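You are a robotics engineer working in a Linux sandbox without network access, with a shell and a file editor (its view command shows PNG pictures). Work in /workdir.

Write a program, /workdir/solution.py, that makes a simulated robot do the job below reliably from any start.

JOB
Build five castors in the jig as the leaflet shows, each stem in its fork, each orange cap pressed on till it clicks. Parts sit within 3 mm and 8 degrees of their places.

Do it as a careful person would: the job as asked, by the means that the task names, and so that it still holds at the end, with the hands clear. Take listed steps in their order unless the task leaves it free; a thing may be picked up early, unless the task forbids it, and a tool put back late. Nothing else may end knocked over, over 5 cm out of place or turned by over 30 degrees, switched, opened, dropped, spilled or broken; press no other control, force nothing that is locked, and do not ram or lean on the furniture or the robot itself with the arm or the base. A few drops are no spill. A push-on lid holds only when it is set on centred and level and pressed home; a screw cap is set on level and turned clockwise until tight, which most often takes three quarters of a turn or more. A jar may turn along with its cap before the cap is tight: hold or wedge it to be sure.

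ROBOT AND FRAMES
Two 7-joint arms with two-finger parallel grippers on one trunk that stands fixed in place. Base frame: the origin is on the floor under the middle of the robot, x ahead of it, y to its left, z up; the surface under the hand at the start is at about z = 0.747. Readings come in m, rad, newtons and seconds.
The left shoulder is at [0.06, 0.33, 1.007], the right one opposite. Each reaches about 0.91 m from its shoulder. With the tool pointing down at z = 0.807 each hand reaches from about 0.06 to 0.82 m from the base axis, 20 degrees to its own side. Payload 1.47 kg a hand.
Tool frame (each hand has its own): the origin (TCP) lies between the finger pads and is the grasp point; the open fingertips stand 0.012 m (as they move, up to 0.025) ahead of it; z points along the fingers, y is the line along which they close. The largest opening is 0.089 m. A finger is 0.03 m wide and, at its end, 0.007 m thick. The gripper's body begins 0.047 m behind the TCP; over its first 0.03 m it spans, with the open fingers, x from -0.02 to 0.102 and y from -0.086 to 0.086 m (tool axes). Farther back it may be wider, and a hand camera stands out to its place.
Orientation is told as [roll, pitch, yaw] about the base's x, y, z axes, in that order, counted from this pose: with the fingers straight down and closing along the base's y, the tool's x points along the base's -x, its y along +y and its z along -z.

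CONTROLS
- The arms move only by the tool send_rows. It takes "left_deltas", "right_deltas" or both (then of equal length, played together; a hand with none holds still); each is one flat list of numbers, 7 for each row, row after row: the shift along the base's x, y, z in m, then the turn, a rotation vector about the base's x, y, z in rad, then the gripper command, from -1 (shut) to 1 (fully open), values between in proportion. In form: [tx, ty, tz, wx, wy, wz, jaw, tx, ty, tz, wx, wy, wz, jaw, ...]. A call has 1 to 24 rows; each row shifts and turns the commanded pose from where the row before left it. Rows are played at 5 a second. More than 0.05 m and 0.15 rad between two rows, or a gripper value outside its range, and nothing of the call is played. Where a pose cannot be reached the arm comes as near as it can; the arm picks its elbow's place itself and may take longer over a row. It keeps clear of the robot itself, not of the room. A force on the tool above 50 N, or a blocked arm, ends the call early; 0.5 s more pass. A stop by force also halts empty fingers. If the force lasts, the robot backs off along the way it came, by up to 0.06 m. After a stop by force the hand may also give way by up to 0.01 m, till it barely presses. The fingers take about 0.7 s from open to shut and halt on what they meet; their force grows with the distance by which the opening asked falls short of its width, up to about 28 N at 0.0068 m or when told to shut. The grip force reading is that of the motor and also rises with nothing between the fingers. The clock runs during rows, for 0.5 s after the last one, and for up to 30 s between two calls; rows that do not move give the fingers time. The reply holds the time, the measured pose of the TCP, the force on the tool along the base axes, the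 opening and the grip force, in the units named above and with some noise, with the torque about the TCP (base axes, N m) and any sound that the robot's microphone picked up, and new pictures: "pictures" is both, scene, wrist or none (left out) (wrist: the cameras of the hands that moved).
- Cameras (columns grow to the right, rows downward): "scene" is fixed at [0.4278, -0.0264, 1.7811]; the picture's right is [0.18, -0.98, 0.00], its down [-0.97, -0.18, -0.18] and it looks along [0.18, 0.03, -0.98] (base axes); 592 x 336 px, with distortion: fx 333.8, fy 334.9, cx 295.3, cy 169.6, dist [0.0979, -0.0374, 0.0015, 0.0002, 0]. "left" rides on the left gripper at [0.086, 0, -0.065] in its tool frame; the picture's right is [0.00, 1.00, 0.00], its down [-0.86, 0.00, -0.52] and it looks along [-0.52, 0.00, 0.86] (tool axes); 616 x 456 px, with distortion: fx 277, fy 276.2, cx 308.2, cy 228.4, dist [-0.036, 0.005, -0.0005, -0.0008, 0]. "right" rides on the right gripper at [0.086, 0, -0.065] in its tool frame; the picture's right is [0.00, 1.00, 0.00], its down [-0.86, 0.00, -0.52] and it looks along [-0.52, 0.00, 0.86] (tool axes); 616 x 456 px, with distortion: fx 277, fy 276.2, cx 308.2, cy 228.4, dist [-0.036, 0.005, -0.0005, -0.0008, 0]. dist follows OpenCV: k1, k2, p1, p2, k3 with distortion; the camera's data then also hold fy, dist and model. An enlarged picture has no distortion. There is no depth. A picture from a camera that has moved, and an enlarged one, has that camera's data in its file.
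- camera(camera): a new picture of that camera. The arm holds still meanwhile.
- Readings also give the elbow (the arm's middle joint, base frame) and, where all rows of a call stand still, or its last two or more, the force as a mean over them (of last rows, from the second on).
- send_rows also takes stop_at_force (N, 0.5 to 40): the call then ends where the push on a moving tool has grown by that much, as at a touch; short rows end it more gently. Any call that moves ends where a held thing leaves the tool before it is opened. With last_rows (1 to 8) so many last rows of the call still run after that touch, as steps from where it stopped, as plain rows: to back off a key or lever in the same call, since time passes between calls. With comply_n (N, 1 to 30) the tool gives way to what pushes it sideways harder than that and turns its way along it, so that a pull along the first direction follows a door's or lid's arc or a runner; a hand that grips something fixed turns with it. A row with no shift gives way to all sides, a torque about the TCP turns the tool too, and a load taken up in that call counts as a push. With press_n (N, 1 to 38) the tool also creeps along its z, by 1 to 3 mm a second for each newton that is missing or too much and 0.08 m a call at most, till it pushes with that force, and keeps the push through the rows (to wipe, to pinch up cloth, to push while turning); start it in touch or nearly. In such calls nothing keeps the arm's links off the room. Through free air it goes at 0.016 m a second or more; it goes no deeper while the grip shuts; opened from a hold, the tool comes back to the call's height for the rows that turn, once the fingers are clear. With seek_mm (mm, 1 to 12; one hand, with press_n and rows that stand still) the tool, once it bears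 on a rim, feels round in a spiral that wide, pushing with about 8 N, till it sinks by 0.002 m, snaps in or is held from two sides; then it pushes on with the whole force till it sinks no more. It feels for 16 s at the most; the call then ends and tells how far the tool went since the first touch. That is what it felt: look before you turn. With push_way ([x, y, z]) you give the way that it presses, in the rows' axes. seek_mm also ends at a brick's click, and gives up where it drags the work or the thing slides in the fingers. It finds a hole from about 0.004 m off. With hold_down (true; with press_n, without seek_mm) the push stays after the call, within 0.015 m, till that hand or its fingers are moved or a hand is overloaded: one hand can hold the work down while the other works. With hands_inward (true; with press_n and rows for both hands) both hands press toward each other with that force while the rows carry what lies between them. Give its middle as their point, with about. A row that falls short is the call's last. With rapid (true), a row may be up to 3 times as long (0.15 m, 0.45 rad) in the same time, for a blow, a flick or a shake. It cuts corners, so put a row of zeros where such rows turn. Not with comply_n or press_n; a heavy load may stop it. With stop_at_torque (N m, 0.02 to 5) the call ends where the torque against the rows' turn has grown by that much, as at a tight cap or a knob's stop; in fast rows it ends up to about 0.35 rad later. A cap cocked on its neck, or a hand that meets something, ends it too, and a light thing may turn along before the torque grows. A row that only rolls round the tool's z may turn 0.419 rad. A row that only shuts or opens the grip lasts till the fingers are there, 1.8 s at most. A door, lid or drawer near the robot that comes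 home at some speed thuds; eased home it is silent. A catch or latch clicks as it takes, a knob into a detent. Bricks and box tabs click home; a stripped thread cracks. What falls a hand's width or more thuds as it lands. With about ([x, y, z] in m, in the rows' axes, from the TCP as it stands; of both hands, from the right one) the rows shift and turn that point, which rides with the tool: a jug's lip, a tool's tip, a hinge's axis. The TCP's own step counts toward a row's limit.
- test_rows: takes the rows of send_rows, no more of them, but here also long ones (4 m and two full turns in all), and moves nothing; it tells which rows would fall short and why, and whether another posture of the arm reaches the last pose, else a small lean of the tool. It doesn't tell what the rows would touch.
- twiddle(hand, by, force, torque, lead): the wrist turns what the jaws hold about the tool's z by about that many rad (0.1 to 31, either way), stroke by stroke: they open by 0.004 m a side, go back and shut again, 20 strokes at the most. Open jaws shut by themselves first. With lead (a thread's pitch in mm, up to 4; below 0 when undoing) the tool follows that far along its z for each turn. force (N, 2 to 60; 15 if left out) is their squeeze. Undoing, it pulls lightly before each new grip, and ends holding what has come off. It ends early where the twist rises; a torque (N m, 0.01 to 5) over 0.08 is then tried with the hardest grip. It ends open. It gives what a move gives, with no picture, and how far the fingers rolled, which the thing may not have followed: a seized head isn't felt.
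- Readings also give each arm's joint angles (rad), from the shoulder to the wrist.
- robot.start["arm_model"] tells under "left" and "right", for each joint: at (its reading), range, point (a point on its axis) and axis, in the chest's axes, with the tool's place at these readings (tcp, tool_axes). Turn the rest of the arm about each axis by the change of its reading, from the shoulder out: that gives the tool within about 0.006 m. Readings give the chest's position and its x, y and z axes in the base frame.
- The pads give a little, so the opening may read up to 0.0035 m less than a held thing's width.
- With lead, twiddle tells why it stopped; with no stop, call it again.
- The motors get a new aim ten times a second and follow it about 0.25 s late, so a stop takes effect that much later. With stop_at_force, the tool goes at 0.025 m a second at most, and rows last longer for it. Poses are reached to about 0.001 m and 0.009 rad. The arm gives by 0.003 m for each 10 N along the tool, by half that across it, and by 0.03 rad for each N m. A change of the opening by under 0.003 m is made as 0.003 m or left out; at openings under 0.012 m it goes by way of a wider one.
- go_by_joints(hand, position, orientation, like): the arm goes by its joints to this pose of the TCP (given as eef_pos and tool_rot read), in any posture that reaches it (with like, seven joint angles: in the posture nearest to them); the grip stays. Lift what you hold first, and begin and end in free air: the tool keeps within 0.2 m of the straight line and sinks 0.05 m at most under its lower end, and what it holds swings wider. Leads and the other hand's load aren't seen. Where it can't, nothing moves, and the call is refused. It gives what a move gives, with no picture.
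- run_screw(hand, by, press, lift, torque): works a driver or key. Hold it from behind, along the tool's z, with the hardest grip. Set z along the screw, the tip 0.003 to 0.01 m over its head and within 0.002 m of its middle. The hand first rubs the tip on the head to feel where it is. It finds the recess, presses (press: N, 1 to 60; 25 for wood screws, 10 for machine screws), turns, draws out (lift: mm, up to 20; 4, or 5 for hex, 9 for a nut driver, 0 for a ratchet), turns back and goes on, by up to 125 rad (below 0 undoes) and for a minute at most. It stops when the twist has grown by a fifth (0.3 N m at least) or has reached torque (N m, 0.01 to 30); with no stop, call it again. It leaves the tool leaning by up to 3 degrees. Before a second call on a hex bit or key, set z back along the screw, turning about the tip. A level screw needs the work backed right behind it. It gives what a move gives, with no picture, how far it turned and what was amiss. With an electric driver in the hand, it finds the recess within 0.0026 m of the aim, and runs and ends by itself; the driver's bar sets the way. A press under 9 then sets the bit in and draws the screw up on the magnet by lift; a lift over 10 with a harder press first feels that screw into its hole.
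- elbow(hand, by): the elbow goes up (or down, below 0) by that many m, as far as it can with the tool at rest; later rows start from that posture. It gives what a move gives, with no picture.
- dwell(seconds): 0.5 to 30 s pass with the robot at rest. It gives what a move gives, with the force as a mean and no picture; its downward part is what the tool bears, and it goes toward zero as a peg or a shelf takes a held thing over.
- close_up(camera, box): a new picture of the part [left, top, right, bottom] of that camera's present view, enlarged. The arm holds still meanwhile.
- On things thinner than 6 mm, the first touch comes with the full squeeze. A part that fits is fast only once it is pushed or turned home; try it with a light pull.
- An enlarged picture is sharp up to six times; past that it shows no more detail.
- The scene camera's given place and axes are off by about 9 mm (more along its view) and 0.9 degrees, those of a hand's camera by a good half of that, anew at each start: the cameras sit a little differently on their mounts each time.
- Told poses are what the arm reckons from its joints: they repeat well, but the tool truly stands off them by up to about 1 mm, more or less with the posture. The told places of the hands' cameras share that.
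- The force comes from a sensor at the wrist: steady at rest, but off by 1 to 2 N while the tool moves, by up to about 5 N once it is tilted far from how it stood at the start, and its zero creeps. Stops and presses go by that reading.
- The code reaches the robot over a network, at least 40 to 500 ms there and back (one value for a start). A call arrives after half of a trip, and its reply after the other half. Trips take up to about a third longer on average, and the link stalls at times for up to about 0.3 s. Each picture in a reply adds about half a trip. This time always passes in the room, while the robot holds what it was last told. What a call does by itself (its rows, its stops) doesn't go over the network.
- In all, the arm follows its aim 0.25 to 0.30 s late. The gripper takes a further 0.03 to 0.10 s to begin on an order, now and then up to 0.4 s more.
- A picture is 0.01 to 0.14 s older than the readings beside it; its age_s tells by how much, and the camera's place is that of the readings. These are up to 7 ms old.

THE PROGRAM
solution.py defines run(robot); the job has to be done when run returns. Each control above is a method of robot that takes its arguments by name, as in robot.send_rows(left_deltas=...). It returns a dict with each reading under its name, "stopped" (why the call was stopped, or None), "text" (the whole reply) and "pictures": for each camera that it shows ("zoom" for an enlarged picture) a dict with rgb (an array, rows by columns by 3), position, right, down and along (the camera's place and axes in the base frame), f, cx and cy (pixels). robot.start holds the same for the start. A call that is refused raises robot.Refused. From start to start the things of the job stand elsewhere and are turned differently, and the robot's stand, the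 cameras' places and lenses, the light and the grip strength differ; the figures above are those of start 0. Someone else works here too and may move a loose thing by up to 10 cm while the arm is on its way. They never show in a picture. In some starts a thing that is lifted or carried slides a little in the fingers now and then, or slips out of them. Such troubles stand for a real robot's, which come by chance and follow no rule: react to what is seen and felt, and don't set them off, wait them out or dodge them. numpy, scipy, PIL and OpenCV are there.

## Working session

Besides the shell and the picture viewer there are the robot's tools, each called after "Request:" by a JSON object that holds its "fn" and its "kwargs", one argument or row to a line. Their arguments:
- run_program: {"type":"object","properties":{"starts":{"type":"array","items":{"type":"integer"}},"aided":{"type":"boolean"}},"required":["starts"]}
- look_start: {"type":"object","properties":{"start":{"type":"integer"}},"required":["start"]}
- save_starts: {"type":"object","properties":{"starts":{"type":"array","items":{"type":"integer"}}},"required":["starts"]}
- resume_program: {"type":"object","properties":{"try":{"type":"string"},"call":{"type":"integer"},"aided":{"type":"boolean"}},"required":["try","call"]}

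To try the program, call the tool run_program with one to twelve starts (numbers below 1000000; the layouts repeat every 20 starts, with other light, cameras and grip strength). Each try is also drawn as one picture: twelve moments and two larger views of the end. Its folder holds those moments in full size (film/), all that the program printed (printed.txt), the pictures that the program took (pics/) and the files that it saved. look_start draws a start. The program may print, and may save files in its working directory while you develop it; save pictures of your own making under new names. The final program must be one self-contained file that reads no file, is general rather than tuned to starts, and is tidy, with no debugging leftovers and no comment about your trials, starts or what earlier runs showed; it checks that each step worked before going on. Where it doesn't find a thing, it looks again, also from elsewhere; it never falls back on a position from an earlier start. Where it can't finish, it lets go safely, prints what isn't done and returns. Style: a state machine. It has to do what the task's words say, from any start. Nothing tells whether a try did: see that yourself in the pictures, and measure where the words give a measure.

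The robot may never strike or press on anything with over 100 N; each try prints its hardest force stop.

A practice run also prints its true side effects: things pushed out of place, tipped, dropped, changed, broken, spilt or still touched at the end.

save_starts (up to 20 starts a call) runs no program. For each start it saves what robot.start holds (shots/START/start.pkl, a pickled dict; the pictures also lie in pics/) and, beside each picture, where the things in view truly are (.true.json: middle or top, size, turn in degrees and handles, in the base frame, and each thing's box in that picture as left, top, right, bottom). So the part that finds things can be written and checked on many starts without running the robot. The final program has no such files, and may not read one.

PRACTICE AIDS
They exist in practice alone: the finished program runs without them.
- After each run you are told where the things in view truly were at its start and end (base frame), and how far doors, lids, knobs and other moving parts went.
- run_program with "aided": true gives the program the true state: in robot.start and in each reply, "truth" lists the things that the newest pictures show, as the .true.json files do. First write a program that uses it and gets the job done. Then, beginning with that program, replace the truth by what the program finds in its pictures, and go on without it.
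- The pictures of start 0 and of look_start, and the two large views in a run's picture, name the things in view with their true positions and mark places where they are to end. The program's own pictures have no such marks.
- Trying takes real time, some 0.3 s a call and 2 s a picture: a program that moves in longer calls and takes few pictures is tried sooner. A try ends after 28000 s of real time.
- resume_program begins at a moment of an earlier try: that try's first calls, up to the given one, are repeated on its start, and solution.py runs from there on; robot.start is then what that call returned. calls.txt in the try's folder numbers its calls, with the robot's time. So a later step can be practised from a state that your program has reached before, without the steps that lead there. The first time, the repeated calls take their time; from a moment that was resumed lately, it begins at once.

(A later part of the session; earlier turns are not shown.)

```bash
        self.suspects = []             # spots to look at closely then
        self.cleared = []              # spots where that showed nothing
        self.setbacks = 0
        self.part = self.seat = self.hold = None  # the part in work, its castor and the grip on it
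        self.held = None               # its pose in the tool's frame
        self.first_sight = None        # the same, as the camera showed it when it was taken
        self.attempts = 0
        self.place = None

    def run(self):
        state = State.PREPARE
        while state is not State.DONE:
            state = getattr(self, state.name.lower())()

    # What is known

    @property
    def wanted(self):
        return LEAFLET[min(self.built)]

    @property
    def open_seats(self):
        return [seat for seat, count in enumerate(self.built) if count == min(self.built)]

    @property
    def level(self):
        return self.arm.jig.p[2] - BOARD_BELOW_PLATE

    def seated(self, seat, kind):
        return Part(kind, self.arm.jig @ Pose.level(RINGS[seat] + UP * kind.seated))

    def stack(self, seat):
        return [self.seated(seat, kind) for kind in LEAFLET[:self.built[seat]]]

    def figures(self):
        """The shapes and poses of all that is known to stand on the table."""
        parts = self.loose + [part for seat in range(len(RINGS)) for part in self.stack(seat)]
        fittings = [(FORK_SHAPE, self.arm.jig @ Pose.level(ring)) for ring in RINGS]
        return [part.figure for part in parts] + fittings + [(PEG_SHAPE, peg) for peg in self.pegs]

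    def obstacles(self, part):
        rings = [self.arm.jig(RING_SHAPE[0].points + ring) for ring in RINGS]
        return np.vstack(rings + [pose(points_of(shape)) for shape, pose in self.figures() if pose is not part.pose])

    def note(self, part):
        self.loose = [old for old in self.loose if np.linalg.norm(old.pose.p - part.pose.p) > 0.018] + [part]

    def forget(self, part):
        self.loose = [other for other in self.loose if other is not part]

    def on_jig(self, point):
        return distance(self.jig(RINGS), point).min() < 0.07

    def seat_of(self, part):
        """The castor in which a part sits as it should, if any."""
        for seat in self.open_seats:
            goal = self.seated(seat, part.kind).pose
            turned = 0 if part.kind.round else abs(wrap(part.pose.yaw - goal.yaw))
            if np.linalg.norm(part.pose.p - goal.p) < 0.003 and part.pose.tilt < 0.07 and turned < 0.07:
                return seat
        return None

    def plan_search(self, point):
        places = [point] + sorted((self.jig(spot) for spot in SEARCH_SPOTS), key=lambda spot: distance(spot, point))
        self.unsearched = [(place, way) for way in (0.24, 0.19) for place in places]
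        self.suspects, self.cleared = [], []

    def setback(self, what, point, look_closely=False):
        """Gives up the part in work for now; it is to be found anew about the point."""
        print(f'{self.part.kind.name}: {what}')
        self.setbacks += 1
        self.forget(self.part)
        self.held = None
        self.plan_search(point)
        if look_closely:
            self.suspects.append(point)
        return State.CHOOSE

    def lost(self):
        self.arm.set_fingers(self.hold.opening)
        return self.setback('it slipped out of the fingers', self.arm.tool.p)

    def completed(self):
        kind = self.wanted
        self.built[self.seat] += 1
        if min(self.built) > LEAFLET.index(kind):
            self.plan_search(self.jig.p)
        return State.CHOOSE

    # Moving about

    def lowest(self, tool):
        """The height of the lowest point of the gripper and of what it holds."""
        points = gripper_points(0.02)
        if self.held is not None:
            points = np.vstack([points, Part(self.part.kind, self.held).points])
        return tool(points)[:, 2].min()

    def above(self, tool):
        """The pose over this one in which the gripper, and what it holds, clears all parts."""
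        safe = max([self.jig.p[2] + SAFE_HEIGHT] + [part.points[:, 2].max() + 0.012 for part in self.loose])
        return tool.raised(max(safe - self.lowest(tool), 0))

    def travel(self, target):
        arm = self.arm
        return arm.move(*arm.sweep(self.above(arm.tool), self.above(target)), settle=2)

    def use(self, arm):
        if arm is not self.arm:
            self.travel(self.arm.resting_pose())
            self.arm = arm

    def look_at(self, point, way, count):
        """Pictures of a point, taken by the hand on its side."""
        side = point[1] - self.jig.p[1]
        if abs(side) > 0.1:
            self.use(self.arms[int(side > 0)])
        self.arm.opening = FULL_OPENING
        views = []
        for tool in self.arm.viewpoints(np.r_[point[:2], self.jig.p[2]], way, count):
            self.travel(tool)
            views.append(self.arm.look())
        return views

    def survey(self, point, way):
        view, = self.look_at(point, way, 1)
        for part in find_parts(view, point, 0.24, self.level):
            if distance(self.arm.jig(RINGS), part.pose.p).min() > 0.04:
                self.note(part)
        return view

    # The states

    def prepare(self):
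        for arm in self.arms:
            arm.take_posture(arm.resting_pose())
        middle = np.array([0.55, 0, 0.75])
        self.jig = find_jig(View(self.robot.camera(camera='scene')['pictures']['scene']), middle, 0.3, [0.75])
        for aside in (0, -0.2, 0.2):
            if self.jig is None:
                point = middle + [0, aside, 0]
                self.arm.take_posture(self.arm.viewpoint(point, 0.7, 0, 0.35))
                self.jig = find_jig(self.arm.look(), point, 0.2, [0.75])
        return State.CALIBRATE if self.jig else State.FINISH

    def calibrate(self):
        """Finds out how a hand's camera sits, and where the jig stands for that arm."""
        arm = next(arm for arm in self.arms if arm.jig is None)
        self.use(arm)
        views = []
        for roll, lean, way in CALIBRATION_VIEWS:
            self.travel(arm.viewpoint(self.jig.p, roll + 0.3 * self.setbacks, lean, way))
            views.append(arm.look())
            if len(views) == 1:
                heights = self.jig.p[2] + np.arange(-0.03, 0.031, 0.01)
                self.jig = find_jig(views[0], self.jig.p, 0.06, heights) or self.jig
        mount, jig, share = calibrate(views, self.jig)
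        if share < 0.5:
            self.setbacks += 1
            return State.CALIBRATE if self.setbacks < 4 else State.FINISH
        arm.mount, arm.jig, self.jig = mount, jig, jig
        self.survey(jig(BOARD * [1, arm.side, 1]), 0.25)
        self.plan_search(jig.p)
        return State.CHOOSE if all(arm.jig for arm in self.arms) else State.CALIBRATE

    def choose(self):
        if min(self.built) == len(LEAFLET) or self.setbacks > MOST_SETBACKS:
            return State.FINISH
        parts = [part for part in self.loose if part.kind is self.wanted]
        search = State.INSPECT if self.suspects else State.SEARCH if self.unsearched else State.FINISH
        if len(parts) < len(self.open_seats) and search is not State.FINISH:
            return search
        parts.sort(key=lambda part: (not self.on_jig(part.pose.p), part.pose.p[0]))
        return State.APPROACH if any(self.plan(part) for part in parts) else search

    def plan(self, part):
        """Settles on an arm, a castor and a grip for the part, if there are any."""
        obstacles = self.obstacles(part)
        arms = sorted(self.arms, key=lambda arm: distance(arm.shoulder, part.pose.p))
        for rescue in (False, True):
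            for arm in arms:
                seats = sorted(self.open_seats, key=lambda seat: arm.side * self.jig(RINGS[seat])[1])
                for seat in seats[:1 if rescue else None]:
                    goal = self.seated(seat, part.kind)

                    def sequel(grip):
                        if rescue:
                            return rescue_effort(part.kind, grip)
                        return best_placing(arm, goal, grip.tool.inverse(), grip.opening, obstacles)[0]

                    grip = best_grip(arm, part, part.kind.grips + part.kind.rescue_grips * rescue, obstacles, sequel)[1]
                    if grip:
                        self.part, self.seat, self.hold = part, seat, grip
                        self.use(arm)
                        return True
        return False

    def search(self):
        point, way = self.unsearched.pop(0)
        view = self.survey(point, way)
        spots = blobs(view, self.wanted, point, 0.16, self.level, self.figures() * (self.wanted is not CAP))
        spots = [spot for spot in spots if np.all(np.abs(self.jig.inverse()(spot)[:2]) < STATION)]
        spots += [ring for ring in self.jig(RINGS[self.open_seats]) if distance(ring, point) < 0.05]
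        known = [part.pose.p for part in self.loose if part.kind is self.wanted]
        known += [self.jig(ring) for seat, ring in enumerate(RINGS) if self.wanted is CAP and seat not in self.open_seats]
        self.suspects = [spot for spot in spots if all(distance(spot, other) > 0.02 for other in known + self.cleared)]
        return State.CHOOSE

    def inspect(self):
        """Looks at a spot from three sides for the missing part, however it may lie."""
        kind, spot = self.wanted, self.suspects.pop(0)
        self.cleared.append(spot)
        views = self.look_at(spot, 0.2, 3)
        floors = self.level + np.array([0.004, 0.025, 0.05] if self.on_jig(spot) else [-0.002])
        found = locate(views, kind, spot, floors, self.level)
        found += [settle(views, kind, self.seated(seat, kind).pose, self.level)
                  for seat in self.open_seats if distance(self.jig(RINGS[seat]), spot) < 0.05]
        taken = np.array([pose.p for shape, pose in self.figures() if shape not in (FORK_SHAPE, PEG_SHAPE)] + [UP])
        found = [part for part in found if part.support > LIKELY and np.linalg.norm(taken - part.pose.p, axis=1).min() > 0.009]
        self.found = found
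        if found:
            self.part = max(found, key=lambda part: part.support)
            self.seat = self.seat_of(self.part)
            if self.seat is not None:
                self.arm.clicked = False
                return State.PRESS if kind is CAP else self.completed()
            self.note(self.part)
        return State.CHOOSE

    def approach(self):
        """Hovers over the part and takes its exact pose from two pictures."""
        arm, part = self.arm, self.part
        arm.opening = self.hold.opening
        hover = self.above(part.pose @ self.hold.tool)
        aside = max((hover.stepped(y=way) for way in (-0.05, 0.05)),
                    key=lambda tool: (arm.reaches(tool), -distance(tool.p, arm.tool.p)))
        views = []
        for tool in (aside, hover):
            arrived = self.travel(tool)
            views.append(arm.look())
        if not arrived:
            arm.take_posture(arm.resting_pose())
            return self.setback('the hand did not get there', part.pose.p)
        seen = examine(views, part, self.level)
        self.sight = seen.support, has_axle(views[-1], seen.pose)
        if seen.support < LIKELY:
            return self.setback('it is not where it was', part.pose.p)
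        part.pose = seen.pose
        if picking_effort(arm, part, self.hold, self.obstacles(part)) == math.inf:
            self.setbacks += 1
            return State.CHOOSE
        return State.GRIP

    def grip(self):
        arm, part = self.arm, self.part
        pick = part.pose @ self.hold.tool
        near = pick.stepped(z=-0.02)
        arm.move(self.above(near), near, pick, step=0.005, stop_at_force=TOUCH)
        if arm.tool.p[2] > pick.p[2] + 0.003:
            return self.setback('something is in the way', part.pose.p)
        arm.set_fingers(0)
        if not arm.holds(self.hold):
            arm.set_fingers(self.hold.opening)
            return self.setback('it is not between the fingers', part.pose.p)
        self.forget(part)
        if part.kind is BODY and part.pose.tilt < 0.01 and not self.on_jig(part.pose.p):
            self.pegs.append(part.pose)
        self.note_hold(part.pose)
        arm.move(arm.tool.raised(0.02), step=0.01)
        return State.CARRY if self.hold.slant < 0.6 else State.HAND_OVER

    def note_hold(self, pose):
        """Notes how the fingers have taken the part, which lay at the pose before they shut."""
        kind, view = self.part.kind, self.arm.look_between_fingers()
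        ways = [shift(pose.R[:, 0], 0.002), shift(pose.R[:, 1], 0.002)] + swivel(kind, pose, 0.1)
        self.held = view.tool.inverse() @ fit([view], kind.shape, pose, ways, widths=(10, 6, 4, 3)).pose
        self.first_sight = track(view, kind, self.held)
        self.attempts = 0

    def hand_over(self):
        """Turns a part the right way up by passing it to the other hand."""
        giver, kind = self.arm, self.part.kind
        taker = self.arms[giver is self.arms[0]]
        grip = self.hold.slant > 1.7 and taking_over(kind, self.held, self.hold.width)
        if not grip:
            return State.PUT_DOWN
        point = self.jig(MEETING_POINT)
        self.travel(Pose(point + [0, giver.side * 0.05, 0], giver.tool.R))
        taker.set_fingers(grip.opening)
        for roll in (0, 0.5, -0.5, 1.0, -1.0):
            pose = meeting(giver, self.held, grip, point).moved(spin([0, 1, 0], roll))
            ready = (giver.holds(self.hold) and giver.face_other_hand(pose @ self.held.inverse())
                     and taker.face_other_hand((pose @ grip.tool).stepped(x=-0.05, z=-0.06)))
            if ready:
                break
        if ready:
            views = [taker.look()]
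            taker.move((pose @ grip.tool).stepped(z=-0.04), step=0.02, settle=2)
            views.append(taker.look())
            pose = giver.tool @ self.held
            seen = fit(views, kind.shape, pose, any_way(kind, pose, 0.002, 0.01))
            self.seen = seen.support, pose.twist_to(seen.pose)
            pose = seen.pose if seen.support > 0.5 else pose
            take = pose @ grip.tool
            taker.move(take.stepped(z=-0.03), step=0.01, settle=1)
            taker.move(take, step=0.003, stop_at_force=3)
            taker.set_fingers(0)
        passed = ready and taker.holds(grip)
        leaver, keeper = (giver, taker) if passed else (taker, giver)
        leaver.set_fingers(self.hold.opening if passed else grip.opening)
        leaver.move(leaver.tool.stepped(z=-0.08), step=0.02)
        leaver.take_posture(leaver.resting_pose())
        if passed:
            self.arm, self.hold = taker, grip
            self.note_hold(pose)
        keeper.take_posture(Pose(point + [0, keeper.side * 0.05, 0], tool_axes(keeper.bearing(point) + 2, 0)))
        return State.CARRY if passed else State.PUT_DOWN

    def put_down(self):
        """Lays the part on the free table, as upright as the hand can hold it, to take it anew."""
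        arm = self.arm
        others = np.array([part.pose.p for part in self.loose] + [ORIGIN])
        spot = max((self.jig(spot * [1, -arm.side, 1]) for spot in FREE_SPOTS),
                   key=lambda spot: min(distance(others, spot).min(), 0.1))
        axes = tool_axes(arm.bearing(spot) + math.pi, righting(self.held)[0])
        tool = Pose(spot - axes @ self.held.p, axes)
        tool = tool.raised(self.level - self.lowest(tool))
        if arm.holds(self.hold) and self.travel(tool):
            arm.move(tool.raised(-0.02), step=0.005, stop_at_force=3)
        if not arm.holds(self.hold):
            return self.lost()
        arm.set_fingers(self.hold.opening + 0.01)
        spot = (arm.tool @ self.held).p
        arm.move(arm.tool.stepped(z=-0.04), step=0.01)
        return self.setback('laid down, to be taken anew', spot, look_closely=True)

    def carry(self):
        """Brings the part over its castor, and sees how it sits in the fingers and where the ring is."""
        arm, kind = self.arm, self.part.kind
        goal = self.seated(self.seat, kind)
        cost, tool = best_placing(arm, goal, self.held, self.hold.opening, self.obstacles(self.part))
        arrived = arm.holds(self.hold) and cost < math.inf and self.attempts < 2 and self.travel(tool)
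        if not arm.holds(self.hold):
            return self.lost()
        if not arrived:
            return State.PUT_DOWN
        self.attempts += 1
        view, before = arm.look_between_fingers(), self.first_sight
        now = track(view, kind, before.pose)
        if now.support < 0.8 * before.support:
            now = max(now, track(view, kind, before.pose, search=True), key=lambda part: part.support)
        corners = [view.project(view.tool(part.points)) for part in (before, now)]
        self.slide = np.linalg.norm(corners[0] - corners[1], axis=1).mean(), before.support, now.support, before.pose.twist_to(now.pose)
        if np.linalg.norm(corners[0] - corners[1], axis=1).mean() > 3:
            self.held, self.first_sight = now.pose @ before.pose.inverse() @ self.held, now
        carried = arm.tool @ self.held
        screens = [(kind.shape, carried)] + [part.figure for part in self.stack(self.seat)]
        ring = fit([arm.look()], RING_SHAPE, goal.pose.raised(-kind.seated), on_plane(0.0005), screens).pose
        self.place = Pose.level(ring.p + UP * kind.seated, carried.yaw if kind.round else ring.yaw) @ self.held.inverse()
        return State.INSERT

    def insert(self):
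        """Lowers the part till it bears, and feels for the way on if that comes too early."""
        arm, kind, place = self.arm, self.part.kind, self.place
        entry = place.raised(kind.travel + 0.004)
        over = place.raised(max(arm.tool.p[2], entry.p[2]) - place.p[2])
        arm.clicked = False
        if arm.move(over, entry, step=0.005, settle=1, stop_at_force=TOUCH):
            arm.move(entry, place.raised(-0.006), step=0.0025, stop_at_force=TOUCH)
        self.shorts = [arm.tool.p[2] - place.p[2]]
        for _ in range(2):
            if arm.holds(self.hold) and 0.003 < arm.tool.p[2] - place.p[2] < kind.travel + 0.003:
                arm.send([STILL] * 2, press_n=10, seek_mm=5, push_way=[0, 0, -1])
                self.shorts.append(arm.tool.p[2] - place.p[2])
        if not arm.holds(self.hold):
            return self.lost()
        if -0.005 < arm.tool.p[2] - place.p[2] < 0.004:
            return State.RELEASE
        arm.move(self.above(arm.tool), step=0.01)
        return State.CARRY

    def release(self):
        arm, kind = self.arm, self.part.kind
        arm.set_fingers(self.hold.opening)
        self.held = None
        self.travel(arm.tool)
        goal = self.seated(self.seat, kind)
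        self.part = refit([arm.look()], kind, goal.pose, 0.002)
        if self.part.support < 0.5:
            return self.setback('it does not seem to sit right', goal.pose.p, look_closely=True)
        return State.PRESS if kind is CAP else self.completed()

    def press(self):
        """Presses the cap home with the shut fingertips, harder each time, till it clicks."""
        arm = self.arm
        goal = self.seated(self.seat, CAP).pose
        top = Pose(goal.p + UP * (0.005 + fingertip(0)), tool_axes(arm.bearing(goal.p) + arm.roll(arm.tool), 0))
        self.force = 0
        if not arm.clicked:
            self.travel(top)
            arm.set_fingers(0)
            arm.move(top.raised(0.005), step=0.005, stop_at_force=TOUCH)
        for force in (20, 30, 40):
            if not arm.clicked:
                self.force = force
                arm.move(top.raised(-0.022), step=0.0015, stop_at_force=force)
        if arm.clicked:
            return self.completed()
        return self.setback('it has not clicked', goal.p, look_closely=True)

    def finish(self):
        if self.jig:
            self.travel(self.arm.resting_pose())
        for seat, count in enumerate(self.built):
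            if count < len(LEAFLET):
                print(f'Not done: castor {seat + 1} lacks its', ', '.join(kind.name for kind in LEAFLET[count:]))
        return State.DONE


def run(robot):
    Job(robot).run()
EOF
python3 - <<'EOF'
s=open('p3_find.py').read()
s=s.replace("def track(view, kind, held, contact, search=False):","def track(view, kind, held, search=False):")
s=s.replace("pose.p - view.tool(contact)","pose.p - view.tool([0, 0, 0.018])")
s=s.replace("SURE = 0.7\n","SURE, LIKELY = 0.7, 0.6\n")
open('p3_find.py','w').write(s)
EOF
cat > trace.py <<'EOF'

def _wrapstate(name):
    f = getattr(Job, name)
    def g(s):
        out = f(s); n = len(PROXY.log) - 1
        try:
            PROXY.log[-1][2].setdefault('notes', []).append((name, out.name, dict(kind=s.part and s.part.kind.name, seat=s.seat, hand=s.arm.hand, built=list(s.built),
                pose=s.part and (s.part.pose.p, s.part.pose.R), held=s.held and (s.held.p, s.held.R), mount=s.arm.mount, jig=s.arm.jig and (s.arm.jig.p, s.arm.jig.R),
                loose=[(p.kind.name, p.pose.p, p.pose.R) for p in s.loose], pegs=[(p.p, p.R) for p in s.pegs], cleared=list(s.cleared))))
            _say(s, name, out, n)
        except Exception as e: print('trace', name, repr(e))
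        return out
    setattr(Job, name, g)
_line = []
def _odd():
    for e in PROXY.log[::-1]:
        if e[2].get('truth'): return [(t['name'][:7], t['centre'], t['tilt']) for t in e[2]['truth'] if t['tilt'] > 3]
def _pp(p): return '%s %s t%d s%.2f' % (p.kind.name[0], np.round(p.pose.p * 1e3).astype(int), np.degrees(p.pose.tilt), p.support)
def _say(s, name, out, n):
    if name == 'calibrate' and out is State.CHOOSE:
        print('jig', *[(a.hand[0], np.round(a.jig.p * 1e3, 1).tolist()) for a in s.arms], ''.join(sorted(p.kind.name[0] for p in s.loose)))
    if name == 'search': print('  search #%d' % n, ''.join(sorted(p.kind.name[0] for p in s.loose)), [np.round(p[:2] * 1e3).astype(int).tolist() for p in s.suspects], _odd())
    if name == 'inspect': print('  inspect #%d' % n, np.round(s.cleared[-1][:2] * 1e3), [_pp(p) for p in sorted(s.found, key=lambda p: -p.support)[:2]], _odd(), s.built)
    if name == 'approach':
        _line[:] = ['#%d %s%s%d' % (n, s.arm.hand[0].upper(), s.part.kind.name[0], s.seat)] + ['l%.2f' % s.hold.slant] * (s.hold.slant > 0.01) + ['s%.2f' % s.sight[0]]
        if s.part.pose.tilt > 0.01 or abs(s.part.pose.p[2] - s.level - s.part.kind.rest) > 1e-4: _line.append('t%d z%.1f' % (np.degrees(s.part.pose.tilt), 1e3 * (s.part.pose.p[2] - s.level - s.part.kind.rest)))
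        if out is not State.GRIP: print('  ', *_line, out.name)
    if name == 'hand_over': print('  ', *_line, 'hand over #%d' % n, out.name, getattr(s, 'seen', None))
    if name == 'carry' and out is State.INSERT and s.slide[0] > 3:
        _line.append('sl%.1f %.2f/%.2f %s' % (*s.slide[:3], np.round(s.slide[3] * 1e3).astype(int)))
    if name == 'insert':
        _line.append('sh' + '>'.join('%.1f' % (x * 1e3) for x in s.shorts))
        if out is not State.RELEASE: print('  ', *_line, out.name, '#%d' % n)
    if name == 'press': print(*_line, 'F%d %s' % (s.force, s.arm.clicked))
    if name == 'release':
        _line.append('v%.2f' % s.part.support)
        if out is not State.PRESS: print(*_line)
for _s in State:
    if hasattr(Job, _s.name.lower()): _wrapstate(_s.name.lower())
EOF
cat > rbuild.py <<'EOF'
"""rbuild.py run call [extra code]: solution.py that takes up the state of that try at that call"""
import sys, pickle, glob, numpy as np
run, call = sys.argv[1], int(sys.argv[2]); extra = sys.argv[3] if len(sys.argv) > 3 else ''
L = pickle.load(open(f'/workdir/runs/{run}/log.pkl', 'rb')); arms = {}; last = None
for n, (_, _, r) in enumerate(L):
    for s, nx, note in r.get('notes', []):
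        if note['jig']: arms[note['hand']] = (note['mount'], note['jig'])
        if n <= call: last = note
def lit(x):
    if isinstance(x, np.ndarray): return 'np.array(%r)' % x.tolist()
    if isinstance(x, (list, tuple)): return '[' + ','.join(map(lit, x)) + ']'
    if isinstance(x, dict): return '{' + ','.join('%r:%s' % (k, lit(v)) for k, v in x.items()) + '}'
    return repr(x)
src = ''.join(open(f).read() for f in sorted(glob.glob('/workdir/dev/p[0-9]_*.py'))) + open('/workdir/dev/trace.py').read()
src += f'''
_A = {lit(arms)}
_N = {lit(last)}
KN = {{k.name: k for k in LEAFLET}}
def run(robot):
    s = Job(robot)
    for a in s.arms: a.mount, a.jig = _A[a.hand][0], Pose(*_A[a.hand][1])
    s.arm = [a for a in s.arms if a.hand == _N['hand']][0]; s.jig = s.arm.jig; s.built = _N['built']
    s.loose = [Part(KN[k], Pose(p, R)) for k, p, R in _N.get('loose', [])]; s.pegs = [Pose(*p) for p in _N.get('pegs', [])]
    s.plan_search(s.arm.tool.p); state = State.CHOOSE; stop = lambda: False
    {extra}
    while state is not State.DONE and not stop():
        state = getattr(s, state.name.lower())()
'''
open('/workdir/solution.py', 'w').write(src + open('/workdir/dev/harness.py').read())
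exec(open('/workdir/solution.py').read())
EOF
cat > t14.py <<'EOF'
from util import *
class R:
    start=pickle.load(open('/workdir/runs/009_start26/log.pkl','rb'))[0][2]
s=Job(R); e=[e for e in events('009_start26') if e['n']==131][0]
for a in s.arms: a.jig=Pose(*e['jig'])
s.jig=s.arm.jig; s.use=lambda arm: setattr(s,'arm',arm); lvl=s.level
def lying(kind,xy,tilt,way,sp=0):
    P=Pose(np.r_[xy,0],Rotation.from_euler('ZYZ',[way,tilt,sp]).as_matrix()); p=Part(kind,P); P.p[2]=lvl-p.points[:,2].min(); return p
for kind,tilt,sp,built in ((AXLE_WHEEL,0,0,0),(AXLE_WHEEL,1.95,0,0),(BODY,0.26,-0.52+np.pi,1),(BODY,2.88,-0.52+np.pi,1),(PLAIN_WHEEL,1.57,0,2),(CAP,1.57,0,3),(CAP,np.pi,0,3)):
    for xy,way in (((0.56,-0.23),0),((0.56,-0.23),2),((0.75,-0.23),4),((0.74,0.05),3)):
        s.built=[built]*5; p=lying(kind,xy,tilt,way,sp); s.loose=[p]; t0=time.time(); ok=s.plan(p); dt=time.time()-t0
        if not ok: print(kind,tilt,xy,way,'none',round(dt,1)); continue
        held=s.hold.tool.inverse(); g=s.hold.slant>1.7 and taking_over(kind,held,s.hold.width)
        print(kind,tilt,xy,way,s.arm.hand,'slant %.2f slope %.2f roll %.1f'%(s.hold.slant,slope(p.pose@s.hold.tool),s.arm.roll(p.pose@s.hold.tool)),'over' if g else 'right %.2f %.2f'%righting(held),round(dt,1))
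EOF
python3 t14.py
```

```text
axle wheel 0 (0.56, -0.23) 0 right slant 0.00 slope 0.00 roll 0.5 right 0.00 0.00 0.2
axle wheel 0 (0.56, -0.23) 2 right slant 0.00 slope 0.00 roll 0.5 right 0.00 0.00 0.2
axle wheel 0 (0.75, -0.23) 4 right slant 0.00 slope 0.00 roll 0.5 right 0.00 0.00 0.1
axle wheel 0 (0.74, 0.05) 3 left slant 0.16 slope 0.16 roll 0.5 right 0.15 0.01 0.4
axle wheel 1.95 (0.56, -0.23) 0 right slant 2.07 slope 0.12 roll 2.9 over 2.4
axle wheel 1.95 (0.56, -0.23) 2 right slant 2.07 slope 0.12 roll 1.8 over 2.8
axle wheel 1.95 (0.75, -0.23) 4 right slant 1.82 slope 0.13 roll 0.7 over 1.4
axle wheel 1.95 (0.74, 0.05) 3 left slant 1.82 slope 0.13 roll 3.4 over 0.3
body 0.26 (0.56, -0.23) 0 right slant 0.16 slope 0.24 roll 5.0 right 0.15 0.01 0.0
body 0.26 (0.56, -0.23) 2 right slant 0.16 slope 0.24 roll 0.7 right 0.15 0.01 0.0
body 0.26 (0.75, -0.23) 4 right slant 0.16 slope 0.24 roll 2.8 right 0.15 0.01 0.0
body 0.26 (0.74, 0.05) 3 left slant 0.16 slope 0.24 roll 2.3 right 0.15 0.01 0.0
body 2.88 (0.56, -0.23) 0 right slant 2.88 slope 0.07 roll 0.3 over 0.5
body 2.88 (0.56, -0.23) 2 right slant 2.88 slope 0.07 roll 2.3 over 0.5
body 2.88 (0.75, -0.23) 4 right slant 2.82 slope 0.08 roll 1.4 over 0.5
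body 2.88 (0.74, 0.05) 3 left slant 2.82 slope 0.08 roll 0.9 over 0.4
plain wheel 1.57 (0.56, -0.23) 0 right slant 2.07 slope 0.50 roll 2.9 over 1.8
plain wheel 1.57 (0.56, -0.23) 2 right slant 1.82 slope 0.25 roll 1.8 over 1.5
plain wheel 1.57 (0.75, -0.23) 4 right slant 1.82 slope 0.37 roll 3.8 over 0.7
plain wheel 1.57 (0.74, 0.05) 3 left slant 1.32 slope 0.28 roll 0.3 right -0.90 0.42 0.1
cap 1.57 (0.56, -0.23) 0 right slant 1.07 slope 0.50 roll 2.9 right -0.90 0.17 0.7
cap 1.57 (0.56, -0.23) 2 right slant 1.57 slope 0.00 roll 4.9 right -0.90 0.67 1.5
cap 1.57 (0.75, -0.23) 4 right slant 1.07 slope 0.50 roll 0.7 right -0.90 0.17 0.1
cap 1.57 (0.74, 0.05) 3 left slant 1.32 slope 0.28 roll 0.3 right -0.90 0.42 0.1
cap 3.141592653589793 (0.56, -0.23) 0 right slant 3.14 slope 0.00 roll 0.4 over 3.0
cap 3.141592653589793 (0.56, -0.23) 2 right slant 3.14 slope 0.00 roll 0.5 over 3.3
cap 3.141592653589793 (0.75, -0.23) 4 right slant 3.14 slope 0.00 roll 0.4 over 3.0
cap 3.141592653589793 (0.74, 0.05) 3 none 0.1
```

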